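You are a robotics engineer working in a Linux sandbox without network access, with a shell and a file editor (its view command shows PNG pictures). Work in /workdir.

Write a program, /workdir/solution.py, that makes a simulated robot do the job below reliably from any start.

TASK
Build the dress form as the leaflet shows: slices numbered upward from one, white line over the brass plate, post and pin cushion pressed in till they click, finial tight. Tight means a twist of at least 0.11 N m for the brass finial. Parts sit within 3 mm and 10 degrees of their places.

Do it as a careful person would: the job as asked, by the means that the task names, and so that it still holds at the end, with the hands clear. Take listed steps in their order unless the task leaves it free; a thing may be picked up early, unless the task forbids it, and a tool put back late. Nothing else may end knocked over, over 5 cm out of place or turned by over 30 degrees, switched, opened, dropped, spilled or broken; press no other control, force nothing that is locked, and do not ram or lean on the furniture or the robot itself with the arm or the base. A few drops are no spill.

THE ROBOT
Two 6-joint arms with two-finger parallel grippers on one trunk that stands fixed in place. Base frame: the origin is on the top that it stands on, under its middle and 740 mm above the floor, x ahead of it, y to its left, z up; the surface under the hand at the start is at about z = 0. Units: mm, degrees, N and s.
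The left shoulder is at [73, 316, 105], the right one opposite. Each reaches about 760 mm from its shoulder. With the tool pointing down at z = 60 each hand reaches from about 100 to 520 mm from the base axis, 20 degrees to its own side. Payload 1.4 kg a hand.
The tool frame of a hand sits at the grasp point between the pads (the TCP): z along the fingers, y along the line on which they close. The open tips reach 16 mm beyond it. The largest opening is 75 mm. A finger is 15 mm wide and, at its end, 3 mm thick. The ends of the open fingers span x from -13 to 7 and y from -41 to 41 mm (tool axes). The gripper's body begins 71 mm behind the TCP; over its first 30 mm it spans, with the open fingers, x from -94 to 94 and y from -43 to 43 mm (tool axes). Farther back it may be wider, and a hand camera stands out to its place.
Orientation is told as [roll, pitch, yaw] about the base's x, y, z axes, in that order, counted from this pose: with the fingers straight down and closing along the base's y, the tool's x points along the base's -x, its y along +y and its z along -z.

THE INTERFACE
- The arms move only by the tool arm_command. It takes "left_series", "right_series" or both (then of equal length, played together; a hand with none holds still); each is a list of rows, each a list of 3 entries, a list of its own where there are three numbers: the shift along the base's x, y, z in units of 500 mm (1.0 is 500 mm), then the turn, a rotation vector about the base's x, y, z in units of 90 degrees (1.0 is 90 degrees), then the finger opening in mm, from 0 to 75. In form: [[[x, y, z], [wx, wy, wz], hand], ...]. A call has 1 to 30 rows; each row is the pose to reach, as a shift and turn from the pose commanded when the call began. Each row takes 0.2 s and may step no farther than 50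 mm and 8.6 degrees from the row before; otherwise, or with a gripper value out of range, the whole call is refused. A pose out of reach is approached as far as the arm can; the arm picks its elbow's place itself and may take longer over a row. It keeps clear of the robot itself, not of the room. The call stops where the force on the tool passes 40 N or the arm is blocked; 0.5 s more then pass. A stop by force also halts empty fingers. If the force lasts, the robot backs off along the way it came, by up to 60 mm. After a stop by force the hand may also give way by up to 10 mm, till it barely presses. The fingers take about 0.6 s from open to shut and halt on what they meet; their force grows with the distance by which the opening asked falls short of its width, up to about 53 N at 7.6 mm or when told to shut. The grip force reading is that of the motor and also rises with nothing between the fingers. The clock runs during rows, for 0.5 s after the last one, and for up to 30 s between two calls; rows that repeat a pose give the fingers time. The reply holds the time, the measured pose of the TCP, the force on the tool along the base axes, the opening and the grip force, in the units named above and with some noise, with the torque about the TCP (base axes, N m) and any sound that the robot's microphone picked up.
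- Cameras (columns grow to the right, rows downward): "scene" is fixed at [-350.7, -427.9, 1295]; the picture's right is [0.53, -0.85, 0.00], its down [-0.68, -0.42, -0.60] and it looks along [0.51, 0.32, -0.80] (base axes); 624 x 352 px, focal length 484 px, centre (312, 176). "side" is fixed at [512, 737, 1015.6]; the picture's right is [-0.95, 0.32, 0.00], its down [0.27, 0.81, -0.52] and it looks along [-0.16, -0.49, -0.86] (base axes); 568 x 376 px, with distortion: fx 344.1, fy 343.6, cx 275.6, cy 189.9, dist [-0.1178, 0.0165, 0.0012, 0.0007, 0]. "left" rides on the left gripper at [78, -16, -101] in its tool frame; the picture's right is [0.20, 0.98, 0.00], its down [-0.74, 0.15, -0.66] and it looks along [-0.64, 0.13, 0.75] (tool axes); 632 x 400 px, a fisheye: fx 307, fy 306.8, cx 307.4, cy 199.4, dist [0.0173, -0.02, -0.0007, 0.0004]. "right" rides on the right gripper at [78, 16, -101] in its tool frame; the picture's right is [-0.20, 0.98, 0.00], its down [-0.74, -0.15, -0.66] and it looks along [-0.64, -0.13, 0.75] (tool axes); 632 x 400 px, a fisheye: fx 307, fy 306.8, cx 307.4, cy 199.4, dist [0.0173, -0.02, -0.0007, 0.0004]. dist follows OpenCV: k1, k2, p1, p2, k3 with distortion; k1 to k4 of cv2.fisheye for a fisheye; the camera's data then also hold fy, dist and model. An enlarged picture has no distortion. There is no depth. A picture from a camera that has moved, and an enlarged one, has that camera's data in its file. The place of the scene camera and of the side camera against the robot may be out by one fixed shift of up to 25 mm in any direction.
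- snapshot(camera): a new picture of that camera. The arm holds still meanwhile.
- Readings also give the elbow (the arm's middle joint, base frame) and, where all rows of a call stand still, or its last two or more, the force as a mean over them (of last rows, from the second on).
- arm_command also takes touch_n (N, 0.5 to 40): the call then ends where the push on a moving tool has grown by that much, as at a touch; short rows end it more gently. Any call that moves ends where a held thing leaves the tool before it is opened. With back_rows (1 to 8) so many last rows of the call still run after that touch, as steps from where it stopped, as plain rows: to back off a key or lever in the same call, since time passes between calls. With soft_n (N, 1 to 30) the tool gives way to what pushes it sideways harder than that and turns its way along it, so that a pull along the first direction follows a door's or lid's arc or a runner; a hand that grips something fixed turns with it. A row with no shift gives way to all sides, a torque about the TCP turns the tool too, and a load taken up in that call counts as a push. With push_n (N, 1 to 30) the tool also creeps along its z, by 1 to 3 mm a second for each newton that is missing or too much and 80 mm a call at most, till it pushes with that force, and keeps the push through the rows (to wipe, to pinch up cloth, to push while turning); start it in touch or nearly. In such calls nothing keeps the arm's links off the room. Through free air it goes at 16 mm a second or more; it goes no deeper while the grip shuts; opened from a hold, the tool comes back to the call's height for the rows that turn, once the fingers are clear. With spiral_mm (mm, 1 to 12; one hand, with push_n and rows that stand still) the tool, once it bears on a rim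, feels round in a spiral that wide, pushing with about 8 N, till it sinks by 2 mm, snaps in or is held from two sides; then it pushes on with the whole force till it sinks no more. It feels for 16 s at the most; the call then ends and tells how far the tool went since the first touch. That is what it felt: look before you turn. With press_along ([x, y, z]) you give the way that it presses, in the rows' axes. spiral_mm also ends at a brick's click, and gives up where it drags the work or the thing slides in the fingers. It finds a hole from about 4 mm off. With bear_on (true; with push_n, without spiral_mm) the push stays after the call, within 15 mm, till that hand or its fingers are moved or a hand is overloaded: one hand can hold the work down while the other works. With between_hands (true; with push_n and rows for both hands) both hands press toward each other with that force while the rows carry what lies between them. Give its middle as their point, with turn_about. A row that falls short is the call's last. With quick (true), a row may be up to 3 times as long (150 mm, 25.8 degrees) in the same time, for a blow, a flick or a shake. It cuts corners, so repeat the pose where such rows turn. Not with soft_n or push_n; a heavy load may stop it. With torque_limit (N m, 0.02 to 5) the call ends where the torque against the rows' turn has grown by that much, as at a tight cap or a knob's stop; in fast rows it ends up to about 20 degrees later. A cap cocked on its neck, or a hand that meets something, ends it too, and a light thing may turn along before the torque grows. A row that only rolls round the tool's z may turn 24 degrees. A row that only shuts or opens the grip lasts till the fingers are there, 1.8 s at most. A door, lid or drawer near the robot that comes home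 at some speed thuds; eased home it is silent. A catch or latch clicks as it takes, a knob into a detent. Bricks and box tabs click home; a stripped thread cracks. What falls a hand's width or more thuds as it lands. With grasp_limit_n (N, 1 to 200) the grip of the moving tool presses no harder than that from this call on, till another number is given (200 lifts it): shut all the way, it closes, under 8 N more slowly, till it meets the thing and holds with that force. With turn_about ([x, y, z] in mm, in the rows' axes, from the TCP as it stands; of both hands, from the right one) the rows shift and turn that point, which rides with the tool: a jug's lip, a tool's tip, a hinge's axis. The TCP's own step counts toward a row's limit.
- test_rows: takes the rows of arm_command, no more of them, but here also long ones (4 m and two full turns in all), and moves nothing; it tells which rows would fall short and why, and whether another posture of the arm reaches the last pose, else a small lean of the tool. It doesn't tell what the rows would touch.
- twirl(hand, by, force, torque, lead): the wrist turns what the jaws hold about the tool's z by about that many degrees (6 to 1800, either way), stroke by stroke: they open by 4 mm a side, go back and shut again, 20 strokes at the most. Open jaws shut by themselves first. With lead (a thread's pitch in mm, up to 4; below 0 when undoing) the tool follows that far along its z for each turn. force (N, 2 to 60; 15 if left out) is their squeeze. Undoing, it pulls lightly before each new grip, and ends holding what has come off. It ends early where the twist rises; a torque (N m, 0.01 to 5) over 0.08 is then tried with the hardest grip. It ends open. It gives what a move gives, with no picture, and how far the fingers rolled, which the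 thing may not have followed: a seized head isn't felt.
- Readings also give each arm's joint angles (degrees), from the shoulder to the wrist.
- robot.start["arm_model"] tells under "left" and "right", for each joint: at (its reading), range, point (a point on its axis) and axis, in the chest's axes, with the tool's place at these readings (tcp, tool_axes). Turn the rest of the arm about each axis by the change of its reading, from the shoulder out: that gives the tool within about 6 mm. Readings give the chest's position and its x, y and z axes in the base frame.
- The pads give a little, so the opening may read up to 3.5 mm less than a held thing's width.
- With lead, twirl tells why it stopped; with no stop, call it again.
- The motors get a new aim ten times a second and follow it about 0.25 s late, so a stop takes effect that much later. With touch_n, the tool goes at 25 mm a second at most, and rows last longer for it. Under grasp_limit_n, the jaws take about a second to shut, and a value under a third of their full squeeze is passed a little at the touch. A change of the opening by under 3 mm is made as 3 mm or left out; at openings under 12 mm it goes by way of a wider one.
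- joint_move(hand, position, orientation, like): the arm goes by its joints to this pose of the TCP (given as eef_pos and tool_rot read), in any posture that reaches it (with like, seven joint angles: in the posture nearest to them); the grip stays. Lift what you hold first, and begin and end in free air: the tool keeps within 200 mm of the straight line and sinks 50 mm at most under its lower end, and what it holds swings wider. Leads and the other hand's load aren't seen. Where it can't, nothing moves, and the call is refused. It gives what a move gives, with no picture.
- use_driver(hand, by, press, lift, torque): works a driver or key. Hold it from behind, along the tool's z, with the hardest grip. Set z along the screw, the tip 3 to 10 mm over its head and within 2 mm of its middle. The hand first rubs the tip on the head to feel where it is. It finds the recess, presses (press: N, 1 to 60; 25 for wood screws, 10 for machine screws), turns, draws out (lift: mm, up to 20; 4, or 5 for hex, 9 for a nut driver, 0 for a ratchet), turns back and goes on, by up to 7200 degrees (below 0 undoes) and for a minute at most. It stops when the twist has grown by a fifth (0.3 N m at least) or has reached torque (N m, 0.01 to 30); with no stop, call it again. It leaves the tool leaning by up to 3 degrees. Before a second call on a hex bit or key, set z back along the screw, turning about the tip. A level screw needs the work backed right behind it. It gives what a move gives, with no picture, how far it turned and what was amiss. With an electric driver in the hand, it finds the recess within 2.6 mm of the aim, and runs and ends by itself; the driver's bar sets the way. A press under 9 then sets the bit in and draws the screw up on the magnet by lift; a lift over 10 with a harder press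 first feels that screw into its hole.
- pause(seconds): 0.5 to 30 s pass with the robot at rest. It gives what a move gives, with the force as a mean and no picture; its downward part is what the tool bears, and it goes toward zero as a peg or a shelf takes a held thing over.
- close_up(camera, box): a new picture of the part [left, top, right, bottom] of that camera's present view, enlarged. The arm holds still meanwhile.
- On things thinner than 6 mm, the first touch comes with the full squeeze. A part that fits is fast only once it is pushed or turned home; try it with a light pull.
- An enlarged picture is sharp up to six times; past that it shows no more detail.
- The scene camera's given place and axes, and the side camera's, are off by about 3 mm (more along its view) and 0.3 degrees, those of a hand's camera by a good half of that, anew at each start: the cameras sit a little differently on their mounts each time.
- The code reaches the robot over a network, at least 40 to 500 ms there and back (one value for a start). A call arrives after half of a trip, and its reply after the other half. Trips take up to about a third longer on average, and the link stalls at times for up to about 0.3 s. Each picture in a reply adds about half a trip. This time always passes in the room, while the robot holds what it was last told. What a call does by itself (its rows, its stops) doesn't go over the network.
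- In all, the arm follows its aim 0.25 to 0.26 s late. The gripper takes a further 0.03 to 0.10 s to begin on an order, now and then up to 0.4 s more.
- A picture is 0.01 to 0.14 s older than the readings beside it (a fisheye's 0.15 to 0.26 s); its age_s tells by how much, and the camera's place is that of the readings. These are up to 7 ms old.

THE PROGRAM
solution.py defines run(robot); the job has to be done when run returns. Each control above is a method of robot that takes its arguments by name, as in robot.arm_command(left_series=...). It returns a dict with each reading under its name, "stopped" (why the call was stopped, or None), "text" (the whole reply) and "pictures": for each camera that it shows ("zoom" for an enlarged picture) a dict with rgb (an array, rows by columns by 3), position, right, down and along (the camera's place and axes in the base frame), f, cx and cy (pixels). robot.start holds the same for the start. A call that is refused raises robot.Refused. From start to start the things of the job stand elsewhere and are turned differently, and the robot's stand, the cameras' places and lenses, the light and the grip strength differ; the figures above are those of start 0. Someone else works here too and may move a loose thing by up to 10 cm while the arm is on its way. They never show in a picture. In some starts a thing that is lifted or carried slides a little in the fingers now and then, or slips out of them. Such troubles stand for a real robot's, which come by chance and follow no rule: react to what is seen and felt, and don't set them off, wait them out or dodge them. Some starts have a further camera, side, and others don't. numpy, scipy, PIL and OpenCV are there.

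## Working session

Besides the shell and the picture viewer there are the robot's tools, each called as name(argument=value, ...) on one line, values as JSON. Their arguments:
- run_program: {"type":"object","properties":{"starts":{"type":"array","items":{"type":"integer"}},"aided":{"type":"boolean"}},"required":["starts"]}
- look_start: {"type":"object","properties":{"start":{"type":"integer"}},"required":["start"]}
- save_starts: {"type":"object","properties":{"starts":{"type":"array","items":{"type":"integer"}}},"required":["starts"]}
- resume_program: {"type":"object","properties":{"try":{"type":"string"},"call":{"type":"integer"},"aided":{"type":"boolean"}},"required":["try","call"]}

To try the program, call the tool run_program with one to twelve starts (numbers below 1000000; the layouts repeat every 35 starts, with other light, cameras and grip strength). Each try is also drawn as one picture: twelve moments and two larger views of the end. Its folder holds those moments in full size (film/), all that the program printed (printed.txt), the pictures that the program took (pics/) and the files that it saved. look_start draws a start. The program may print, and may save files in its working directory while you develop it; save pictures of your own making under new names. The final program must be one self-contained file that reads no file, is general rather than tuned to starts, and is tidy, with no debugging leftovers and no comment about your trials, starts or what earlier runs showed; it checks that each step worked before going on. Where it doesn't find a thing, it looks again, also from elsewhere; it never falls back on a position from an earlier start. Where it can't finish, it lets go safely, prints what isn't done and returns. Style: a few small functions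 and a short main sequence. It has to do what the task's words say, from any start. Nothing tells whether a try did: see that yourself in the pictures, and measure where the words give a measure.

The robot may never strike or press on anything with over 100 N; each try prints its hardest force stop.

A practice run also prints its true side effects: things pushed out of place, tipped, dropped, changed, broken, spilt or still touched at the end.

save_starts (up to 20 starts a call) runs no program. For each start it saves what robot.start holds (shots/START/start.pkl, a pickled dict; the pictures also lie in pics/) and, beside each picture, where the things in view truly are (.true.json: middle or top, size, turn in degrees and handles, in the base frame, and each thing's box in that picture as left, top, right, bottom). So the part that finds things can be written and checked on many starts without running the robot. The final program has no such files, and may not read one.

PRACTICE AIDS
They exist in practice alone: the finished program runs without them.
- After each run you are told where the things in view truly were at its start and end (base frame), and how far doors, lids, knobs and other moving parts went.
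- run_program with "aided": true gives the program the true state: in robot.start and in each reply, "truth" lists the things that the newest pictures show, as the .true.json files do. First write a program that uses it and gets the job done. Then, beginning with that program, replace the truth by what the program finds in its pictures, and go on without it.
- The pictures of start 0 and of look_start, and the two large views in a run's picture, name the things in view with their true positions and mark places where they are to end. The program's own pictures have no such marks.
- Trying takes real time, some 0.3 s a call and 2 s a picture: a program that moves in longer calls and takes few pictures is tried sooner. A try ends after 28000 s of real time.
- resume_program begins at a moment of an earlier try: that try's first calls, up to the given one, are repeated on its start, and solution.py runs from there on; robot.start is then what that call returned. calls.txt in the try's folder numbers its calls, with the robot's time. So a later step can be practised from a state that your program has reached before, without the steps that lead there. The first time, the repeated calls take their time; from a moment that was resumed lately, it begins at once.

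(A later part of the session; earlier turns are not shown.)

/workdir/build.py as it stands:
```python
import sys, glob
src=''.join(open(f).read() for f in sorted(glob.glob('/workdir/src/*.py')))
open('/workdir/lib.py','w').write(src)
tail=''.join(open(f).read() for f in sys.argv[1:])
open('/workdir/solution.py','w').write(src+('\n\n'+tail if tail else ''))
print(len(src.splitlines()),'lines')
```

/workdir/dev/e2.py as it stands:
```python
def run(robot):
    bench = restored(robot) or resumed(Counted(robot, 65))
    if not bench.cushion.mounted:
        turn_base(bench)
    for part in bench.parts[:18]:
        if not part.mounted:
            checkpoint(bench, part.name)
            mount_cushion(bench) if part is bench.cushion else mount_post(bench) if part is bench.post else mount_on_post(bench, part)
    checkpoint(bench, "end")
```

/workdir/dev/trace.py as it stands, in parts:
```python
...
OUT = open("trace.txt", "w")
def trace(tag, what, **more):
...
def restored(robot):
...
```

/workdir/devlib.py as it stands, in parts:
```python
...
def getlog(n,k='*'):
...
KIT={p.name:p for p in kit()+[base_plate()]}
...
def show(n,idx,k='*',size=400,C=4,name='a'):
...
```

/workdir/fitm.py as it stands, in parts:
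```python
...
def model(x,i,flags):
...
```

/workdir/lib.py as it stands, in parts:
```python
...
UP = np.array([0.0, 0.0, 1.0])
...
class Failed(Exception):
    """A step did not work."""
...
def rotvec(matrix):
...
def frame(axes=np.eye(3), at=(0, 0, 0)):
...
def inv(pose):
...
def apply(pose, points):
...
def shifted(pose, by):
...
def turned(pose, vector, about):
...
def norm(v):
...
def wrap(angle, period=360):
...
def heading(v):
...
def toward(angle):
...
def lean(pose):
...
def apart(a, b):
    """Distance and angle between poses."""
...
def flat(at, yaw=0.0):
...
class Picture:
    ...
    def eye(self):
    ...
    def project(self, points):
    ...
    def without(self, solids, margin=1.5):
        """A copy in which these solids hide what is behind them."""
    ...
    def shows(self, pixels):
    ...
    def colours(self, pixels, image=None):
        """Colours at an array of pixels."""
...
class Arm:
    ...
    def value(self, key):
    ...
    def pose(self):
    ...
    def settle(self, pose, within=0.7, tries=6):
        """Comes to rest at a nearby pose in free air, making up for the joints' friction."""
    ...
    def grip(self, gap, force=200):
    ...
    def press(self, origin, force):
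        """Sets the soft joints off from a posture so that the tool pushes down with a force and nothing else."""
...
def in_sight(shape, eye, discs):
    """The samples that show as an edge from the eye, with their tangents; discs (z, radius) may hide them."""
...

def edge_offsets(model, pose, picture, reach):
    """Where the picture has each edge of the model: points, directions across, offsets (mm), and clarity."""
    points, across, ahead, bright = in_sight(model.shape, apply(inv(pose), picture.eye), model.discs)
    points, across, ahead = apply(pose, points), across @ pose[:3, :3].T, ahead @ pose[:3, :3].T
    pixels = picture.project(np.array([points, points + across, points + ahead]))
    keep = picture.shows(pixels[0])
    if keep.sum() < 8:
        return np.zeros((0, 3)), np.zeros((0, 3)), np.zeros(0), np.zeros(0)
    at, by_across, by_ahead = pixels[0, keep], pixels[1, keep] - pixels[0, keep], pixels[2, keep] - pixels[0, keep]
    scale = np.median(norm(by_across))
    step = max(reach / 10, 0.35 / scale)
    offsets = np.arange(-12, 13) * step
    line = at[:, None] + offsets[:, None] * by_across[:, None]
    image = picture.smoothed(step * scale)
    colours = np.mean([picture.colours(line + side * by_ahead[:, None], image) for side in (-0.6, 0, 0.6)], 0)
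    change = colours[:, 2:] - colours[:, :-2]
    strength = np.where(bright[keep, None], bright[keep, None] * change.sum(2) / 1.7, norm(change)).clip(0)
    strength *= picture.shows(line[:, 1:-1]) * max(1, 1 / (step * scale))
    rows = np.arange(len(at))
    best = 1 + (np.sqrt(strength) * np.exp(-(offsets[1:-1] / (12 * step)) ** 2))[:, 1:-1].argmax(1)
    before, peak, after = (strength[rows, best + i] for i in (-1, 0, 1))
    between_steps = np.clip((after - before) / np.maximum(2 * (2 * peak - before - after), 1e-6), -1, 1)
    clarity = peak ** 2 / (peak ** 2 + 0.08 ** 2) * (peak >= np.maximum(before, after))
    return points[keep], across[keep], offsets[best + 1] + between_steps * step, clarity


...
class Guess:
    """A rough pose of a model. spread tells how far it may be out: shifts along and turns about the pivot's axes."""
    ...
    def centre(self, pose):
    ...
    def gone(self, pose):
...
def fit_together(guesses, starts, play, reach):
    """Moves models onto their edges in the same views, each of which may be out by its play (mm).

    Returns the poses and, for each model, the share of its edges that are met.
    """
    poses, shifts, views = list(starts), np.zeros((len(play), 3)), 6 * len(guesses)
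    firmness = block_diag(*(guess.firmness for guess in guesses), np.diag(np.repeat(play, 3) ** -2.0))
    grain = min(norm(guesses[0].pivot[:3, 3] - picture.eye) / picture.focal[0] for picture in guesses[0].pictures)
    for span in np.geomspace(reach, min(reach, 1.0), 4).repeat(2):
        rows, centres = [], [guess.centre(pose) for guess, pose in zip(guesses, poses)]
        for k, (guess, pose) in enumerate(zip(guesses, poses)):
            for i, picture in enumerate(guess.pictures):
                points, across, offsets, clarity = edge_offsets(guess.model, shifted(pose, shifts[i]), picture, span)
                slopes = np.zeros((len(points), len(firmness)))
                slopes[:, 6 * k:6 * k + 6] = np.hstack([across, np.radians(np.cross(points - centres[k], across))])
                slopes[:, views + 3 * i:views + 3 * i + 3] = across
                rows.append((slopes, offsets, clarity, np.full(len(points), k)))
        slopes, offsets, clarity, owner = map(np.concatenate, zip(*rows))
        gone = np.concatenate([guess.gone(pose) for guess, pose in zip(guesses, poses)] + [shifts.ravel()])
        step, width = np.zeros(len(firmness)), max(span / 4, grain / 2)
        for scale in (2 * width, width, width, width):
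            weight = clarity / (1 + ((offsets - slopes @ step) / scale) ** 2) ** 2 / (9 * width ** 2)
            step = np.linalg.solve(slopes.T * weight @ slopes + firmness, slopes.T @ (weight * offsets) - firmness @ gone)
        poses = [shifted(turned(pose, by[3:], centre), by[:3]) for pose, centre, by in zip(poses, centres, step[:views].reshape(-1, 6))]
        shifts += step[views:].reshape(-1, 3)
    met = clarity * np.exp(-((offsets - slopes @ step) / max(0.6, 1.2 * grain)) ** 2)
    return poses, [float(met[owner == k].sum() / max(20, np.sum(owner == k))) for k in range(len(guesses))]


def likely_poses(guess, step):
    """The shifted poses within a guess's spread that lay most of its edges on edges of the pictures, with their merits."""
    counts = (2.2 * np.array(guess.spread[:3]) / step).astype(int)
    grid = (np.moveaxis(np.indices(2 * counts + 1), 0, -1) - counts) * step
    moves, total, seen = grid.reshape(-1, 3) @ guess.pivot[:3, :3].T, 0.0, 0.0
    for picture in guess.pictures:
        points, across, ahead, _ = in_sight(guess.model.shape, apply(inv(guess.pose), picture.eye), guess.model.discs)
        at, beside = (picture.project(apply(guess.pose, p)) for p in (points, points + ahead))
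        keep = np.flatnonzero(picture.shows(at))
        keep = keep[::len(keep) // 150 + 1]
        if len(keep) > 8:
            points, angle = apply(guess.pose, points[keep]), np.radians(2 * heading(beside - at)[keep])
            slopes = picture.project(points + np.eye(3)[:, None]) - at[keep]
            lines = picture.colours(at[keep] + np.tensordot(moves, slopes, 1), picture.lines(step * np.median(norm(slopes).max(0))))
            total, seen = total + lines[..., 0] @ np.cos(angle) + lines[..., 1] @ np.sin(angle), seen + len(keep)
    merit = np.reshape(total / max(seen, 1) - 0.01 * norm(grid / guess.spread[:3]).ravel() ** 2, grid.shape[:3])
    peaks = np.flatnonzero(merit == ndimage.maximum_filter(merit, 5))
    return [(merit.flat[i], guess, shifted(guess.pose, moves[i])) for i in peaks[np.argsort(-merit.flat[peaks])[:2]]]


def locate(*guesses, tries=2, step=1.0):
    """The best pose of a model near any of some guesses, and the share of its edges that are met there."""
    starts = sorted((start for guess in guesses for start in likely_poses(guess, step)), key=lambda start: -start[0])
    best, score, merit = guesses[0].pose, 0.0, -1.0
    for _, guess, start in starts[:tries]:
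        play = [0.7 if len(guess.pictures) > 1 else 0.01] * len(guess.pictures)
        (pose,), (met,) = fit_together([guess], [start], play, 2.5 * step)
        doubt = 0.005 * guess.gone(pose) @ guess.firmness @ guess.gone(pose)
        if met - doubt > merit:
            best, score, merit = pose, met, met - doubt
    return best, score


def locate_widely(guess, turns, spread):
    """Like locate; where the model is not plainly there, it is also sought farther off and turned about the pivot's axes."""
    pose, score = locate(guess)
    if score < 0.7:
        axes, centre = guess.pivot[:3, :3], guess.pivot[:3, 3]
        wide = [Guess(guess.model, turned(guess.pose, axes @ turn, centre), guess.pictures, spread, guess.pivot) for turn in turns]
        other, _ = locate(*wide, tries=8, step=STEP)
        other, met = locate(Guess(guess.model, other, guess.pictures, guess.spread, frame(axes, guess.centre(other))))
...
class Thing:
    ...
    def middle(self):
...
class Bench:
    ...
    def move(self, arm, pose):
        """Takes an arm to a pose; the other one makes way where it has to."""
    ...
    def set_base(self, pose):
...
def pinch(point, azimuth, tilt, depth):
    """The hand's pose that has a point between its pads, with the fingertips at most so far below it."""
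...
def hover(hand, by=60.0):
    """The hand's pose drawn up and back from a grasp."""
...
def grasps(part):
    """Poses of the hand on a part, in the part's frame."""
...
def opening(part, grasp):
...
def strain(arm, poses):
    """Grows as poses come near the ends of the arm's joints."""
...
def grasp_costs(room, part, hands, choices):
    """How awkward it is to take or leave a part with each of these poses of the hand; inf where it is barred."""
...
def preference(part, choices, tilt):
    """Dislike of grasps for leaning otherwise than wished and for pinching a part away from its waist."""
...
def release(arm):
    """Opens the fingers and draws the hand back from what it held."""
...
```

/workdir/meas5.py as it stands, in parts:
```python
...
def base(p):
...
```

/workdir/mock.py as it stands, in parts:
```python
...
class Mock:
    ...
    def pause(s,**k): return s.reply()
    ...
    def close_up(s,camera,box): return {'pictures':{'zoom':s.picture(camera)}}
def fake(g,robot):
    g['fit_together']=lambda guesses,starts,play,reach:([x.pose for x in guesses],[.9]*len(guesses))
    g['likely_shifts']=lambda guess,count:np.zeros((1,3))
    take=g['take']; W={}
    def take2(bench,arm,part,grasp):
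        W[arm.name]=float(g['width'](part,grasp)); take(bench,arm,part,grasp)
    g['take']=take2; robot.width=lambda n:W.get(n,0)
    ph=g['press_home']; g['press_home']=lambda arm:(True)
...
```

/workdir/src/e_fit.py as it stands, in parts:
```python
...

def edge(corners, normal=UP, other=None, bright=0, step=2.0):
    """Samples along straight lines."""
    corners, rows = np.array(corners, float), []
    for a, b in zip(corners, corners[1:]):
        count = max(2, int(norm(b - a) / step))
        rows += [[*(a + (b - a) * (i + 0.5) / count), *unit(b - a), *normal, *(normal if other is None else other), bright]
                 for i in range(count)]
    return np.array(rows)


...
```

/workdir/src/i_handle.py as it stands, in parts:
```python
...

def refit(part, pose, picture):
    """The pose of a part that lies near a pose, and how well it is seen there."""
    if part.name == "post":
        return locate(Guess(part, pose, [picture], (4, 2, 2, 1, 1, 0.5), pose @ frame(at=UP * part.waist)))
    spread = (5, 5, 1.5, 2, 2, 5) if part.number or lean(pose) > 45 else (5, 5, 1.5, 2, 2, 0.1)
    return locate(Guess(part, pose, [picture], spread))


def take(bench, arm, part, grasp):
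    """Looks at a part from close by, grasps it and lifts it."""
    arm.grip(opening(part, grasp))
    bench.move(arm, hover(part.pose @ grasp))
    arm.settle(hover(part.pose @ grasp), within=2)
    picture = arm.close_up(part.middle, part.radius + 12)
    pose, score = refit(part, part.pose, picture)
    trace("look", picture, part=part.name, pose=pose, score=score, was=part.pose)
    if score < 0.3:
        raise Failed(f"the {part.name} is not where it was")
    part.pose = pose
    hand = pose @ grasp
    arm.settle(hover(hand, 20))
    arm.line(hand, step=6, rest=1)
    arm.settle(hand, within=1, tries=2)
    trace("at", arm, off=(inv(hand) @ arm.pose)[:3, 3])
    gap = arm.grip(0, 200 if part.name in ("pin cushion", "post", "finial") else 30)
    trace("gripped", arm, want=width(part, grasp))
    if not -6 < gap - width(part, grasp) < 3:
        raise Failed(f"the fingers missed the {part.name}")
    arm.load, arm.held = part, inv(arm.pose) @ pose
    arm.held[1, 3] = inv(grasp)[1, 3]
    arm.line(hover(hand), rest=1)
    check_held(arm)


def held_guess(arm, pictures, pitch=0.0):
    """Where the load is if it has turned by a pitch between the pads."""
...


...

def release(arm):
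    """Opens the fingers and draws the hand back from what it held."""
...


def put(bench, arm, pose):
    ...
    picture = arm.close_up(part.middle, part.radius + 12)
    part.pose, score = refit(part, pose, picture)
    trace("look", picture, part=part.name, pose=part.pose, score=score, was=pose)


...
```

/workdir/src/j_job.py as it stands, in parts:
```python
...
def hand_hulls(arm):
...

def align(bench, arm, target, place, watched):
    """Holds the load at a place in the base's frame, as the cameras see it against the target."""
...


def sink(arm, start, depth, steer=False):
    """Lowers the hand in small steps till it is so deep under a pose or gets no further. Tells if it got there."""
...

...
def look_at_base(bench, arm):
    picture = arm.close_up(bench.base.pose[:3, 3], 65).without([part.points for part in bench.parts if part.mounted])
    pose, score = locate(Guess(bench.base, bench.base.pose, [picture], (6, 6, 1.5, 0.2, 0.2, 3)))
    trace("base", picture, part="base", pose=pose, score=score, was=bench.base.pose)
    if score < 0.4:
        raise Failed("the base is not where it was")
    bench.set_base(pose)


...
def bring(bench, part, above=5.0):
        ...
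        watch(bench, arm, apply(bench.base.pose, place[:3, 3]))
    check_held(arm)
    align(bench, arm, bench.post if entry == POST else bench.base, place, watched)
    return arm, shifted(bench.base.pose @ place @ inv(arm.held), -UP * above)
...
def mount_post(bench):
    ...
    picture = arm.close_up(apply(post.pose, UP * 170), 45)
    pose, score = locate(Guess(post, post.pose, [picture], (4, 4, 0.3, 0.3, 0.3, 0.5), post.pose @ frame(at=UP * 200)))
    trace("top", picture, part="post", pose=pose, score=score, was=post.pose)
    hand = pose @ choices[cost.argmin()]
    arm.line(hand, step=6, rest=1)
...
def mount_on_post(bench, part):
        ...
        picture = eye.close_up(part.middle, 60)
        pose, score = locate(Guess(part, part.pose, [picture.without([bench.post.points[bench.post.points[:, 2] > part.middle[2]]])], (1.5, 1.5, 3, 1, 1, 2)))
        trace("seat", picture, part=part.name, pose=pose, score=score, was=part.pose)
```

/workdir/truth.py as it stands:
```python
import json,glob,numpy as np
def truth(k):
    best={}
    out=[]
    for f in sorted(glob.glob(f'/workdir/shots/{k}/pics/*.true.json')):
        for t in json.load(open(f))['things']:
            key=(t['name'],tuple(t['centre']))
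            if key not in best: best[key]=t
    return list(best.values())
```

View /workdir/v/a.png

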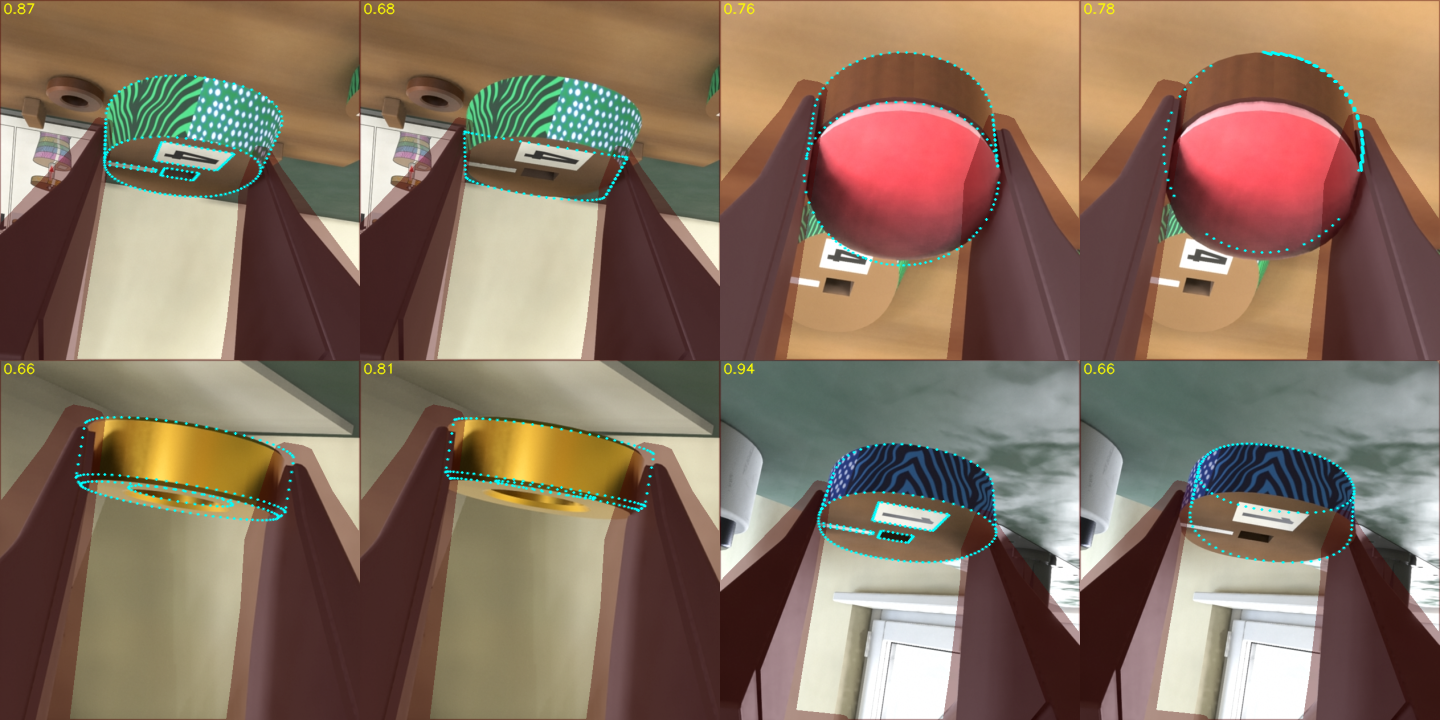

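```bash
cd /workdir && export OMP_NUM_THREADS=1 OPENBLAS_NUM_THREADS=1 && python3 - <<'E'
s=open('src/e_fit.py').read()
a=s.index("def edge_offsets"); b=s.index("    step = max(reach / 10")
s=s[:a]+'''def seen_edges(model, pose, picture):
    """Evenly spread points on the model's edges that a picture shows: points, directions across and ahead, brighter side."""
    points, across, ahead, bright = in_sight(model.shape, apply(inv(pose), picture.eye), model.discs)
    points, across, ahead = apply(pose, points), across @ pose[:3, :3].T, ahead @ pose[:3, :3].T
    pixels = picture.project(points)
    cells = np.rint(pixels / max(1, picture.focal[0] / norm(pose[:3, 3] - picture.eye)))
    keep = np.unique(cells @ [1e5, 1], return_index=True)[1]
    keep = np.sort(keep[picture.shows(pixels[keep])])
    return points[keep], across[keep], ahead[keep], bright[keep]


def edge_offsets(model, pose, picture, reach):
    """Where the picture has each edge of the model: points, directions across, offsets (mm), and clarity."""
    points, across, ahead, bright = seen_edges(model, pose, picture)
    if len(points) < 8:
        return np.zeros((0, 3)), np.zeros((0, 3)), np.zeros(0), np.zeros(0)
    at = picture.project(points)
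    by_across, by_ahead = picture.project(points + np.array([across, ahead])) - at
    scale = np.median(norm(by_across))
'''+s[b:]
s=s.replace("np.where(bright[keep, None], bright[keep, None] * change","np.where(bright[:, None], bright[:, None] * change")
s=s.replace("return points[keep], across[keep], offsets[best + 1]","return points, across, offsets[best + 1]")
s=s.replace('''    Returns the poses and, for each model, the share of its edges that are met.
''','''    Returns the poses and, for each model, how well each of its edge points is met.
''')
s=s.replace('''    return poses, [float(met[owner == k].sum() / max(20, np.sum(owner == k))) for k in range(len(guesses))]
''','''    return poses, [met[owner == k] for k in range(len(guesses))]


def share(met):
    return float(met.sum() / max(20, len(met)))
''')
a=s.index("def likely_poses")
s=s[:a]+'''def likely_poses(guess, step):
    """The shifted poses within a guess's spread that lay most of its edges on edges of the pictures, with their merits."""
    counts = (2.2 * np.array(guess.spread[:3]) / step).astype(int)
    grid = (np.moveaxis(np.indices(2 * counts + 1), 0, -1) - counts) * step
    moves, total, seen = grid.reshape(-1, 3) @ guess.pivot[:3, :3].T, 0.0, 0
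    for picture in guess.pictures:
        points, _, ahead, _ = seen_edges(guess.model, guess.pose, picture)
        every = len(points) // 150 + 1
        if len(points) > 8:
            points, ahead, seen = points[::every], ahead[::every], seen + len(points)
            at = picture.project(points)
            angle, slopes = np.radians(2 * heading(picture.project(points + ahead) - at)), picture.project(points + np.eye(3)[:, None]) - at
            lines = picture.colours(at + np.tensordot(moves, slopes, 1), picture.lines(step * np.median(norm(slopes).max(0))))
            total = total + every * (lines[..., 0] @ np.cos(angle) + lines[..., 1] @ np.sin(angle))
    merit = np.reshape(total - 0.01 * max(seen, 1) * norm(grid / guess.spread[:3]).ravel() ** 2, grid.shape[:3]) / max(seen, 1) ** POW
    peaks = np.flatnonzero(merit == ndimage.maximum_filter(merit, 5))
    return [(merit.flat[i], guess, shifted(guess.pose, moves[i])) for i in peaks[np.argsort(-merit.flat[peaks])[:2]]]


@dataclass
class Fit:
    """A model's pose, the share of its edges that are met there, and the weight of that evidence."""
    pose: np.ndarray
    score: float
    weight: float


def locate(*guesses, tries=2, step=1.0):
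    """The best fit of a model near any of some guesses."""
    starts, fits = sorted((start for guess in guesses for start in likely_poses(guess, step)), key=lambda start: -start[0]), []
    for _, guess, start in starts[:tries]:
        play = [0.7 if len(guess.pictures) > 1 else 0.01] * len(guess.pictures)
        (pose,), (met,) = fit_together([guess], [start], play, 2.5 * step)
        doubt = 0.005 * guess.gone(pose) @ guess.firmness @ guess.gone(pose)
        fits.append(Fit(pose, share(met), np.sum(met - 0.35 - doubt)))
    return max(fits, key=lambda fit: fit.weight)


def locate_widely(guess, turns, spread):
    """Like locate; where the model is not plainly there, it is also sought farther off and turned about the pivot's axes."""
    fit, axes = locate(guess), guess.pivot[:3, :3]
    if fit.score > 0.75:
        return fit
    wide = [Guess(guess.model, turned(guess.pose, axes @ turn, guess.pivot[:3, 3]), guess.pictures, spread, guess.pivot) for turn in turns]
    other = locate(*wide, tries=8, step=STEP).pose
    other = locate(Guess(guess.model, other, guess.pictures, guess.spread, frame(axes, guess.centre(other))))
    return other if other.weight > 1.2 * fit.weight and other.score > fit.score + 0.04 else fit


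STEP, POW = 2.0, 0.5
'''
open('src/e_fit.py','w').write(s)
E
python3 build.py; cat > /tmp/d3.py <<'E'
import sys,time; sys.path.insert(0,'/workdir')
from devlib import *
import lib
L=[x for x in getlog(16)+getlog(15) if x[0]=='held' and x[2]['score']>.6 and x[2]['part']!='post']
turns=list(itertools.product((0,10,-10),(0,10,-10,20,-20,30,-30),(0,10,-10)))
for step,pw in ((1.5,0),(1.5,.5),(2,0),(2,.5)):
    lib.STEP=step; lib.POW=pw; rng=np.random.default_rng(0); ok=[];t0=time.time(); bad=[]
    for t,p,m in L:
        part=KIT[m['part']]; hand=p.pose@inv(p.mount); held=inv(hand)@m['pose']
        h=shifted(turned(held,rng.uniform(-1,1,3)*[14,30,12],UP*10),rng.uniform(-1,1,3)*[7,2.5,7])
        f=locate_widely(Guess(part,hand@h,[p],(2.5,.7,2.5,1.5,3,1.5),hand@frame(at=UP*10)),turns,(5,2,5,5,5,5)); pose,sc=f.pose,f.score
        e=norm(apply(pose,UP*5)-apply(m['pose'],UP*5)),np.degrees(norm(pose[:3,2]-m['pose'][:3,2]))
        ok.append(e[0]<2 and e[1]<4)
        if not ok[-1]: bad.append((m['part'],round(sc,2),round(m['score'],2),*np.round(e,1).tolist()))
    print(step,pw,np.sum(ok),len(ok),round((time.time()-t0)/len(ok),2),bad)
E
python3 /tmp/d3.py
```

```text
1552 lines
1.5 0 33 36 0.66 [('slice 4', 0.59, 0.9, 8.5, 0.9), ('collar', 0.72, 0.66, 3.7, 0.4), ('slice 2', 0.35, 0.92, 4.3, 6.5)]
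1.5 0.5 33 36 0.54 [('slice 4', 0.59, 0.9, 8.5, 0.9), ('collar', 0.67, 0.66, 3.3, 3.3), ('slice 2', 0.35, 0.92, 4.3, 6.5)]
2 0 34 36 0.5 [('collar', 0.72, 0.66, 4.1, 0.5), ('slice 2', 0.6, 0.92, 2.3, 1.1)]
2 0.5 34 36 0.48 [('collar', 0.68, 0.66, 4.2, 3.2), ('slice 2', 0.6, 0.92, 2.3, 1.1)]
```

```bash
cd /workdir && export OMP_NUM_THREADS=1 OPENBLAS_NUM_THREADS=1 && python3 - <<'E'
s=open('src/e_fit.py').read()
s=s.replace(" / max(seen, 1) ** POW","").replace("step=STEP","step=2.0").replace("\n\nSTEP, POW = 2.0, 0.5\n","")
open('src/e_fit.py','w').write(s)
s=open('src/i_handle.py').read()
a=s.index("def refit"); b=s.index("def take")
s=s[:a]+'''def refit(part, pose, picture):
    """The fit of a part that lies near a pose."""
    if part.name == "post":
        return locate(Guess(part, pose, [picture], (4, 2, 2, 1, 1, 0.5), pose @ frame(at=UP * part.waist)))
    spread = (5, 5, 1.5, 2, 2, 5) if part.number or lean(pose) > 45 else (5, 5, 1.5, 2, 2, 0.1)
    return locate(Guess(part, pose, [picture], spread))


'''+s[b:]
s=s.replace('''    pose, score = refit(part, part.pose, picture)
    trace("look", picture, part=part.name, pose=pose, score=score, was=part.pose)
    if score < 0.3:
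        raise Failed(f"the {part.name} is not where it was")
    part.pose = pose
''','''    fit = refit(part, part.pose, picture)
    trace("look", picture, part=part.name, pose=fit.pose, score=fit.score, was=part.pose)
    if fit.score < 0.3:
        raise Failed(f"the {part.name} is not where it was")
    part.pose = pose = fit.pose
''')
a=s.index("def held_guess"); b=s.index("def release")
s=s[:a]+'''def held_guess(arm, pictures):
    spread = (2.5, 0.7, 2.5, 1.5, 3, 1.5) if arm.load.name != "post" else (4, 0.5, 4, 0.7, 2, 0.7)
    return Guess(arm.load, arm.pose @ arm.held, pictures, spread, arm.pose @ frame(at=UP * 10))


def check_held(arm, picture=None):
    """Measures how the hand holds its load."""
    part, hand = arm.load, arm.pose
    picture = picture or arm.close_up(hand[:3, 3], min(part.radius + 8, 60))
    sideways = (0, 10, -10) if part.number else (0,)
    fit = locate_widely(held_guess(arm, [picture]), itertools.product(sideways, range(-30, 31, 10), sideways), (5, 2, 5, 5, 5, 5))
    trace("held", picture, part=part.name, pose=fit.pose, score=fit.score, was=hand @ arm.held)
    if fit.score < 0.35:
        raise Failed(f"the {part.name} is not in the fingers as it should be")
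    arm.held = inv(hand) @ fit.pose


'''+s[b:]
s=s.replace('''    part.pose, score = refit(part, pose, picture)
    trace("look", picture, part=part.name, pose=part.pose, score=score, was=pose)
''','''    fit = refit(part, pose, picture)
    part.pose = fit.pose
    trace("look", picture, part=part.name, pose=part.pose, score=fit.score, was=pose)
''')
open('src/i_handle.py','w').write(s)
s=open('src/j_job.py').read()
a=s.index("def align"); b=s.index("def sink")
s=s[:a]+'''def measure_pair(bench, arm, target, point, watched):
    """Measures the load and what it goes on, near a point, in the same pictures."""
    part, hand, other = arm.load, arm.pose, bench.other(arm)
    own = arm.close_up(hand[:3, 3] if part is bench.post else point, 50)
    check_held(arm, own)

    def aim(pictures, pose, spread):
        load = [apply(hand @ arm.held, part.solid)]
        return Guess(target, pose, [picture.without(load, 2) for picture in pictures], (*spread, 0.1, 0.1, 0.3), frame(at=point))

    pictures, found = [own], locate(aim([own], bench.base.pose @ target.seat, (4, 4, 1.5)))
    if watched:
        side = other.close_up(point, 55).without(hand_hulls(arm), 2)
        seen = locate(aim([side], found.pose, (4, 4, 4)), step=1.5)
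        if seen.score > 0.3:
            side.pose = shifted(side.pose, (found.pose - seen.pose)[:3, 3])
            pictures.append(side)
    guesses = [held_guess(arm, pictures), aim(pictures, found.pose, (4, 4, 1.5))]
    (pose, found), met = fit_together(guesses, [guess.pose for guess in guesses], [0.01, 3][:len(pictures)], 2.5 + 2 * (part is bench.post))
    trace("align", pictures[0], part=part.name, pose=pose, score=share(met[0]), was=hand @ arm.held, target=(target.name, found, share(met[1])), **({"side": pictures[1]} if len(pictures) > 1 else {}))
    if min(map(share, met)) < 0.3:
        raise Failed(f"the {part.name} and the {target.name} are not seen as they should be")
    arm.held = inv(hand) @ pose
    bench.set_base(flat((found @ inv(target.seat))[:3, 3], heading(found[:3, 0])))


def align(bench, arm, target, place, watched):
    """Holds the load at a place in the base's frame, as the cameras see it against the target."""
    for _ in range(5):
        was = bench.base.pose
        arm.settle(was @ place @ inv(arm.held), within=0.6)
        measure_pair(bench, arm, target, (was @ place)[:3, 3] - 10 * UP, watched)
        error = inv(bench.base.pose @ place) @ arm.pose @ arm.held
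        trace("error", arm, error=error[:3, 3], turn=rotvec(error))
        if norm(error[:3, 3] * [1, 1, 0.5]) < 1.5 and norm(rotvec(error)) < 1.5 and apart(was, bench.base.pose)[0] < 1:
            return
    if norm(error[:2, 3]) > 2.5 or norm(rotvec(error)) > 2.5:
        raise Failed(f"the {arm.load.name} cannot be held steady over its place")


'''+s[b:]
s=s.replace('''    pose, score = locate(Guess(bench.base, bench.base.pose, [picture], (6, 6, 1.5, 0.2, 0.2, 3)))
    trace("base", picture, part="base", pose=pose, score=score, was=bench.base.pose)
    if score < 0.4:
        raise Failed("the base is not where it was")
    bench.set_base(pose)
''','''    fit = locate(Guess(bench.base, bench.base.pose, [picture], (6, 6, 1.5, 0.2, 0.2, 3)))
    trace("base", picture, part="base", pose=fit.pose, score=fit.score, was=bench.base.pose)
    if fit.score < 0.4:
        raise Failed("the base is not where it was")
    bench.set_base(fit.pose)
''')
s=s.replace('''    pose, score = locate(Guess(post, post.pose, [picture], (4, 4, 0.3, 0.3, 0.3, 0.5), post.pose @ frame(at=UP * 200)))
    trace("top", picture, part="post", pose=pose, score=score, was=post.pose)
    hand = pose @''','''    fit = locate(Guess(post, post.pose, [picture], (4, 4, 0.3, 0.3, 0.3, 0.5), post.pose @ frame(at=UP * 200)))
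    trace("top", picture, part="post", pose=fit.pose, score=fit.score, was=post.pose)
    hand = fit.pose @''')
s=s.replace('''        pose, score = locate(Guess(part, part.pose, [picture.without([bench.post.points[bench.post.points[:, 2] > part.middle[2]]])], (1.5, 1.5, 3, 1, 1, 2)))
        trace("seat", picture, part=part.name, pose=pose, score=score, was=part.pose)''','''        fit = locate(Guess(part, part.pose, [picture.without([bench.post.points[bench.post.points[:, 2] > part.middle[2]]])], (1.5, 1.5, 3, 1, 1, 2)))
        trace("seat", picture, part=part.name, pose=fit.pose, score=fit.score, was=part.pose)''')
s=s.replace('''    check_held(arm)
    align(bench''','''    align(bench''')
open('src/j_job.py','w').write(s)
s=open('mock.py').read()
s=s.replace("[.9]*len(guesses))","[np.full(50,.9)]*len(guesses))").replace("g['likely_shifts']=lambda guess,count:np.zeros((1,3))","g['likely_poses']=lambda guess,step:[(1,guess,guess.pose)]")
open('mock.py','w').write(s)
E
sed -i 's/parts\[:18\]/parts[:5]/' dev/e2.py; python3 build.py dev/trace.py dev/w0.py dev/e2.py && time python3 mock.py 2>&1 | tail; sed -i 's/parts\[:5\]/parts[:18]/' dev/e2.py; python3 build.py dev/trace.py dev/w0.py dev/e2.py
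```

```text
1562 lines
calls 138
1562 lines
real	0m40.897s
user	0m39.485s
sys	0m0.655s
```

resume_program(try="016_start0", call=966)

```text
start 0: the program crashed; ended at 1262 s after 17 calls; force stops 0; side effects: none; picture: runs/017_start0/film.png
truly, at the start (base frame, mm): brass collar middle [584.0, 397.0, 5.0], turned -152.0 degrees; turned stem middle [600.0, -292.0, 15.0], turned 14.0 degrees; blue body slice middle [243.0, -68.0, 15.0], turned 54.0 degrees; pink body slice middle [332.0, 273.0, 15.0], turned -9.0 degrees; yellow body slice middle [367.0, -18.0, 15.0], turned 0.0 degrees; green body slice middle [367.0, 396.0, 15.0], turned 0.0 degrees; blue body slice middle [433.0, 593.0, 7.0], turned -63.0 degrees; pink body slice middle [508.0, -137.0, 15.0], turned 161.0 degrees; yellow body slice middle [136.0, 63.0, 7.0], turned 14.0 degrees; green body slice middle [367.0, 495.0, 15.0], turned 180.0 degrees; blue body slice middle [367.0, -120.0, 15.0], turned 0.0 degrees; pink body slice middle [142.0, 191.0, 7.0], turned -175.0 degrees; yellow body slice middle [262.0, -210.0, 15.0], turned 180.0 degrees; green body slice middle [463.0, 122.0, 7.0], turned 22.0 degrees; linen neck middle [324.0, -270.0, 14.0], turned 30.0 degrees; neck ring middle [457.0, 344.0, 12.0], turned -170.0 degrees
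truly, at the end (base frame, mm): brass collar middle [328.0, 145.0, 37.0], turned -163.0 degrees; turned stem middle [328.0, 146.0, 56.0], turned 7.0 degrees; blue body slice middle [329.0, 147.0, 77.0], turned -41.0 degrees; pink body slice middle [329.0, 147.0, 90.0], turned -41.0 degrees; yellow body slice middle [329.0, 147.0, 103.0], turned -41.0 degrees; green body slice middle [329.0, 146.0, 116.0], turned -42.0 degrees; blue body slice middle [328.0, 145.0, 129.0], turned -41.0 degrees; pink body slice middle [327.0, 144.0, 142.0], turned -41.0 degrees; yellow body slice middle [327.0, 144.0, 155.0], turned -41.0 degrees; green body slice middle [325.0, 141.0, 168.0], turned -41.0 degrees; blue body slice middle [325.0, 142.0, 181.0], turned -42.0 degrees; pink body slice middle [141.0, 198.0, 7.0], turned -176.0 degrees; yellow body slice middle [262.0, -210.0, 15.0], turned 180.0 degrees; green body slice middle [463.0, 122.0, 7.0], turned 22.0 degrees; linen neck middle [324.0, -270.0, 14.0], turned 30.0 degrees; neck ring middle [457.0, 344.0, 12.0], turned -170.0 degrees
Traceback (most recent call last):
  File "solution.py", line 1692, in run
    mount_cushion(bench) if part is bench.cushion else mount_post(bench) if part is bench.post else mount_on_post(bench, part)
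                                                                                                    ~~~~~~~~~~~~~^^^^^^^^^^^^^
  File "solution.py", line 1540, in mount_on_post
    arm, entry = bring(bench, part)
                 ~~~~~^^^^^^^^^^^^^
  File "solution.py", line 1481, in bring
    arm, entry = fetch(bench, part), entry_height(bench, part)
                 ~~~~~^^^^^^^^^^^^^
  File "solution.py", line 1475, in fetch
    restage(bench, part, arm, choices[np.argsort(costs)[:1]])
    ~~~~~~~^^^^^^^^^^^^^^^^^^^^^^^^^^^^^^^^^^^^^^^^^^^^^^^^^^
  File "solution.py", line 1285, in restage
    take(bench, arm, part, grasp)
    ~~~~^^^^^^^^^^^^^^^^^^^^^^^^^
  File "solution.py", line 1204, in take
    check_held(arm)
    ~~~~~~~~~~^^^^^
  File "solution.py", line 1220, in check_held
    raise Failed(f"the {part.name} is not in the fingers as it should be")
<run_path>.Failed: the slice 10 is not in the fingers as it should be
```

```bash
cd /workdir && export OMP_NUM_THREADS=1 OPENBLAS_NUM_THREADS=1 && cut -c1-200 runs/017_start0/trace.txt; python3 -c "
from devlib import *
show(17,[0,1],size=440,C=2)
"
```

```text
restored /workdir/runs/016_start0/ckpt_966.pkl slice 10
== checkpoint call 967 t=1239.3 cpu=1 before slice 10
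restage left t=1238.2 [314.4 151.7 245.4] F[-0.4  0.2 -1. ] gap 67.0 part=slice 10 to=[152. -20.   0.] cost=4.0
#0 look slice 10 score 0.89 at [149.1 183.2   1.2] lean 1 moved [-0.9 -0.8  1.2] [-0.   0.7 -0.9]
at left t=1257.7 [147.6 187.1  18.5] F[ 0.1  0.4 -0.1] gap 64.2 off=[0.6 0.5 0.6]
gripped left t=1259.5 [148.2 187.   20. ] F[0.2 0.3 6.4] gap 50.2 want=53.0
!! call 982 t=1262.0 [] stopped in row 4 (left hand): the held thing left the tool; the commanded pose is now the measured one
#1 held slice 10 score 0.14 at [142.4 185.   42.7] lean 20 moved [-0.8  0.9 -1.5] [  0.3 -21.2  10. ]
```

View /workdir/v/a.png

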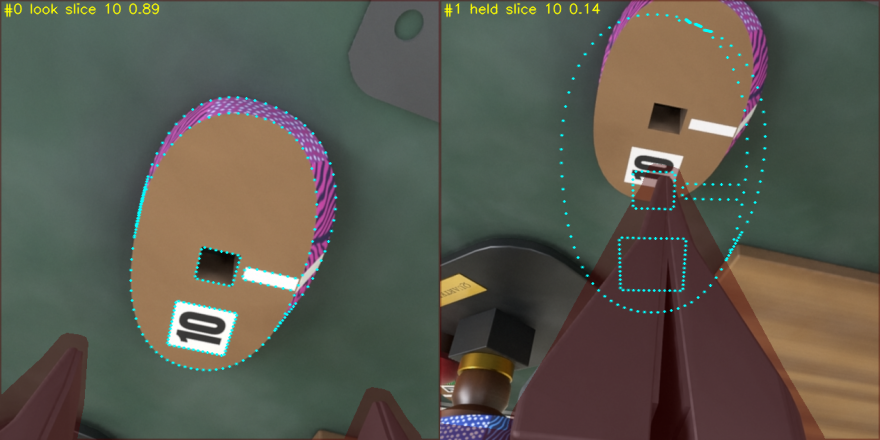

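```bash
cd /workdir && export OMP_NUM_THREADS=1 OPENBLAS_NUM_THREADS=1
cat > dev/e3.py <<'E'
def trial(bench, arm, part, tilt, force, deeper, goal=None):
    choices = grasps(part)
    leaning = np.degrees(np.arctan2(-choices[:, 2, 0], -choices[:, 2, 2]))
    room = bench.room(arm, part, alone=True)
    cost = grasp_costs(room, part, part.pose @ choices, choices) + preference(part, choices, tilt) + np.abs(leaning - tilt) / 3
    if goal is not None:
        cost = cost + grasp_costs(room, part, goal @ choices, choices)
    grasp = choices[cost.argmin()]
    arm.grip(opening(part, grasp))
    bench.move(arm, hover(part.pose @ grasp))
    arm.settle(hover(part.pose @ grasp), within=2, tries=2)
    picture = arm.close_up(part.middle, part.radius + 22)
    fit = locate_widely(Guess(part, part.pose, [picture], (5, 5, 1.5, 2, 2, 5)), [(0, 0, a) for a in range(-30, 31, 10)], (12, 12, 1.5, 2, 2, 5))
    part.pose = pose = fit.pose
    hand = pose @ grasp
    arm.settle(hover(hand, 20), within=1, tries=2)
    arm.line(hand, step=6, rest=1)
    arm.settle(hand, within=1, tries=2)
    if deeper:
        arm.line(shifted(arm.goal, -UP * deeper), rest=1)
    z0, f0 = arm.pose[2, 3], arm.value("wrist_force")[2]
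    gap = arm.grip(0, force)
    line = f"{part.name} tilt {leaning[cost.argmin()]:.0f} force {force} deeper {deeper} look {fit.score:.2f}: dz {z0 - hand[2, 3]:.1f} F0 {f0:.1f} | rise {arm.pose[2, 3] - z0:.1f} F {arm.value('wrist_force')[2]:.1f} gap {gap} motor {arm.value('gripper_force')}"
    arm.load, arm.held = part, inv(arm.pose) @ pose
    was = arm.held
    arm.line(hover(hand), rest=1)
    try:
        for wait in (0.5, 25):
            arm.reply = arm.robot.pause(seconds=wait)
            check_held(arm)
            d = inv(was) @ arm.held
            line += f" | gap {arm.value('finger_gap')} turn {rotvec(d)} shift {apply(d, UP * 6) - UP * 6}"
        pose = flat([*pose[:2, 3], pose[2, 3]], heading(pose[:3, 0])) if goal is None else goal
        hand = pose @ was.__class__(shape=(4, 4), buffer=inv(was).copy().data)
        bench.move(arm, hover(hand))
        arm.line(hover(hand, 15))
        arm.line(hand, step=4, rest=1)
        release(arm)
        part.pose = pose
    except Failed as failure:
        line += f" LOST {failure}"
        arm.load = None
        arm.grip(70)
    print("TRIAL", line, file=OUT, flush=True)


def run(robot):
    bench = restored(robot)
    left, right = bench.arms
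    s10, s11 = bench.parts[13], bench.parts[14]
    np.set_printoptions(suppress=True, precision=1, linewidth=250)
    for force, deeper in ((8, 0), (4, 0), (15, 0), (8, 4), (30, 4)):
        trial(bench, left, s10, 15, force, deeper)
    trial(bench, left, s10, 15, 8, 4, flat((152, -20, 1), -160))
    for force, deeper in ((8, 0), (8, 4), (15, 4), (30, 4), (4, 4)):
        trial(bench, left, s10, 40, force, deeper)
    for force, deeper in ((8, 0), (8, 4), (30, 4)):
        trial(bench, right, s11, 15, force, deeper)
E
sed -i 's/was.__class__(shape=(4, 4), buffer=inv(was).copy().data)/inv(was)/' dev/e3.py
python3 build.py dev/trace.py dev/w0.py dev/e3.py && python3 - <<'E'
import sys; sys.path.insert(0,'/workdir')
from devlib import *
import pickle
st=pickle.load(open('/workdir/runs/016_start0/ckpt_966.pkl','rb'))
print(heading(st['parts'][13]['pose'][:3,0]), heading(np.array([152-60,-20-300,0])))
E
```

```text
1562 lines
94.00000000000001 -73.96005669395034
```

```bash
cd /workdir && sed -i 's/flat((152, -20, 1), -160)/flat((152, -20, 1), 16)/' dev/e3.py && python3 build.py dev/trace.py dev/w0.py dev/e3.py
```

```text
1562 lines
```

resume_program(try="016_start0", call=966)

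```text
start 0: the program ran to its end; ended at 1481 s after 185 calls; force stops 0; side effects: none; picture: runs/018_start0/film.png
truly, at the start (base frame, mm): brass collar middle [584.0, 397.0, 5.0], turned -152.0 degrees; turned stem middle [600.0, -292.0, 15.0], turned 14.0 degrees; blue body slice middle [243.0, -68.0, 15.0], turned 54.0 degrees; pink body slice middle [332.0, 273.0, 15.0], turned -9.0 degrees; yellow body slice middle [367.0, -18.0, 15.0], turned 0.0 degrees; green body slice middle [367.0, 396.0, 15.0], turned 0.0 degrees; blue body slice middle [433.0, 593.0, 7.0], turned -63.0 degrees; pink body slice middle [508.0, -137.0, 15.0], turned 161.0 degrees; yellow body slice middle [136.0, 63.0, 7.0], turned 14.0 degrees; green body slice middle [367.0, 495.0, 15.0], turned 180.0 degrees; blue body slice middle [367.0, -120.0, 15.0], turned 0.0 degrees; pink body slice middle [142.0, 191.0, 7.0], turned -175.0 degrees; yellow body slice middle [262.0, -210.0, 15.0], turned 180.0 degrees; green body slice middle [463.0, 122.0, 7.0], turned 22.0 degrees; linen neck middle [324.0, -270.0, 14.0], turned 30.0 degrees; neck ring middle [457.0, 344.0, 12.0], turned -170.0 degrees
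truly, at the end (base frame, mm): brass collar middle [328.0, 145.0, 37.0], turned -163.0 degrees; turned stem middle [328.0, 146.0, 56.0], turned 7.0 degrees; blue body slice middle [329.0, 147.0, 77.0], turned -41.0 degrees; pink body slice middle [329.0, 147.0, 90.0], turned -41.0 degrees; yellow body slice middle [329.0, 147.0, 103.0], turned -41.0 degrees; green body slice middle [329.0, 146.0, 116.0], turned -42.0 degrees; blue body slice middle [328.0, 145.0, 129.0], turned -41.0 degrees; pink body slice middle [327.0, 144.0, 142.0], turned -41.0 degrees; yellow body slice middle [327.0, 144.0, 155.0], turned -41.0 degrees; green body slice middle [325.0, 141.0, 168.0], turned -41.0 degrees; blue body slice middle [325.0, 142.0, 181.0], turned -42.0 degrees; pink body slice middle [140.0, 219.0, 7.0], turned 167.0 degrees; yellow body slice middle [253.0, -211.0, 15.0], turned -179.0 degrees; green body slice middle [463.0, 122.0, 7.0], turned 22.0 degrees; linen neck middle [324.0, -270.0, 14.0], turned 30.0 degrees; neck ring middle [457.0, 344.0, 12.0], turned -170.0 degrees
```

```bash
cd /workdir; grep -E "^(TRIAL|!!)" runs/018_start0/trace.txt | cut -c1-260
```

```text
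!! call 976 t=1252.7 [] stopped in row 4 (left hand): the held thing left the tool; the commanded pose is now the measured one
TRIAL slice 10 tilt 15 force 8 deeper 0 look 0.86: dz -0.3 F0 1.7 | rise 0.3 F 6.2 gap 51.0 motor 10.1 LOST the slice 10 is not in the fingers as it should be
!! call 988 t=1267.9 [] stopped in row 4 (left hand): the held thing left the tool; the commanded pose is now the measured one
TRIAL slice 10 tilt 15 force 4 deeper 0 look 0.85: dz -0.7 F0 0.1 | rise 0.0 F 1.4 gap 51.5 motor 6.6 LOST the slice 10 is not in the fingers as it should be
!! call 1000 t=1283.4 [] stopped in row 5 (left hand): the held thing left the tool; the commanded pose is now the measured one
TRIAL slice 10 tilt 15 force 15 deeper 0 look 0.88: dz 0.3 F0 -0.4 | rise -0.2 F 3.6 gap 50.9 motor 12.7 LOST the slice 10 is not in the fingers as it should be
!! call 1014 t=1301.0 [] stopped in row 4 (left hand): the held thing left the tool; the commanded pose is now the measured one
TRIAL slice 10 tilt 15 force 8 deeper 4 look 0.84: dz -2.5 F0 5.1 | rise -0.0 F 5.4 gap 51.8 motor 12.0 LOST the slice 10 is not in the fingers as it should be
!! call 1028 t=1318.3 [] stopped in row 4 (left hand): the held thing left the tool; the commanded pose is now the measured one
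TRIAL slice 10 tilt 10 force 30 deeper 4 look 0.92: dz -2.0 F0 9.5 | rise 1.0 F 7.7 gap 50.9 motor 31.4 LOST the slice 10 is not in the fingers as it should be
TRIAL slice 10 tilt 10 force 8 deeper 4 look 0.80: dz 20.2 F0 -0.3 | rise -1.5 F 1.0 gap 0.0 motor 21.7 LOST the slice 10 is not in the fingers as it should be
TRIAL slice 10 tilt 10 force 8 deeper 0 look 0.86: dz 18.0 F0 0.9 | rise 0.0 F 0.3 gap 0.0 motor 10.4 LOST the slice 10 is not in the fingers as it should be
TRIAL slice 10 tilt 10 force 8 deeper 4 look 0.88: dz 18.9 F0 -0.2 | rise -0.4 F -0.3 gap 0.0 motor 22.7 LOST the slice 10 is not in the fingers as it should be
TRIAL slice 10 tilt 10 force 15 deeper 4 look 0.86: dz 19.3 F0 0.0 | rise -0.8 F 0.4 gap 0.0 motor 6.7 LOST the slice 10 is not in the fingers as it should be
TRIAL slice 10 tilt 10 force 30 deeper 4 look 0.87: dz 18.8 F0 1.3 | rise -0.0 F 0.7 gap 0.0 motor 27.9 LOST the slice 10 is not in the fingers as it should be
TRIAL slice 10 tilt 10 force 4 deeper 4 look 0.88: dz 18.7 F0 0.5 | rise -0.9 F -1.1 gap 0.0 motor 7.6 LOST the slice 10 is not in the fingers as it should be
!! call 1123 t=1445.8 [] stopped in row 4 (right hand): the held thing left the tool; the commanded pose is now the measured one
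TRIAL slice 11 tilt 15 force 8 deeper 0 look 0.73: dz 0.4 F0 1.1 | rise -1.7 F 1.2 gap 44.6 motor 8.3 LOST the slice 11 is not in the fingers as it should be
!! call 1136 t=1462.0 [] stopped in row 5 (right hand): the held thing left the tool; the commanded pose is now the measured one
TRIAL slice 11 tilt 15 force 8 deeper 4 look 0.78: dz -2.5 F0 3.9 | rise 0.0 F 0.2 gap 44.6 motor 9.0 LOST the slice 11 is not in the fingers as it should be
!! call 1149 t=1478.1 [] stopped in row 4 (right hand): the held thing left the tool; the commanded pose is now the measured one
TRIAL slice 11 tilt 15 force 30 deeper 4 look 0.79: dz -2.2 F0 2.7 | rise 0.3 F 5.1 gap 43.8 motor 31.1 LOST the slice 11 is not in the fingers as it should be
```

```bash
cd /workdir && export OMP_NUM_THREADS=1 OPENBLAS_NUM_THREADS=1
python3 - <<'E'
s=open('dev/e3.py').read()
a=s.index("def run(robot)")
s=s[:a]+'''def friction(bench, arm):
    post = bench.post
    radial = heading(post.pose[:3, 3] - arm.foot)
    choices = np.array([pinch(UP * 225, azimuth, tilt, 9) for azimuth in range(0, 360, 90) for tilt in (30, 35, 40)])
    hands = post.pose @ choices
    cost = strain(arm, hands) + np.abs(wrap(heading(-hands[:, :3, 0]) - radial)) / 30
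    hand = hands[cost.argmin()]
    arm.grip(40)
    before = shifted(hand, -45 * toward(heading(-hand[:3, 0])))
    bench.move(arm, before)
    for force in (5, 10, 20):
        arm.line(hand, step=6, rest=1)
        arm.settle(hand, tries=3)
        arm.grip(0, force)
        arm.aim, origin, z0, line = arm.reading, arm.joints, arm.pose[2, 3], f"friction grip {force} motor {arm.value('gripper_force')} gap {arm.value('finger_gap')}:"
        for f in np.arange(1, 14) * force / 5:
            if f > 36:
                break
            arm.press(origin, f)
            line += f" {f:.0f}/{arm.value('wrist_force')[2]:.1f}/{z0 - arm.pose[2, 3]:.1f}"
            if z0 - arm.pose[2, 3] > 7:
                break
        arm.press(origin, 0)
        print("TRIAL", line, file=OUT, flush=True)
        arm.grip(40)
        arm.aim = arm.reading
    arm.line(before)


def run(robot):
    bench = restored(robot)
    left, right = bench.arms
    s10, s11, s12 = bench.parts[13:16]
    np.set_printoptions(suppress=True, precision=1, linewidth=250)
    friction(bench, left)
    for tilt, force, deeper in ((0, 30, 2), (-15, 30, 2), (30, 30, 2), (40, 30, 2), (40, 200, 2), (0, 200, 6), (15, 200, 0)):
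        trial(bench, right, s11, tilt, force, deeper)
'''
s=s.replace("    grasp = choices[cost.argmin()]\n    arm.grip(opening","    if not np.isfinite(cost.min()):\n        return print('TRIAL none', file=OUT, flush=True)\n    grasp = choices[cost.argmin()]\n    arm.grip(opening")
s=s.replace("for wait in (0.5, 25)","for wait in (0.5, 15)")
open('dev/e3.py','w').write(s)
E
python3 build.py dev/trace.py dev/w0.py dev/e3.py
```

```text
1562 lines
```

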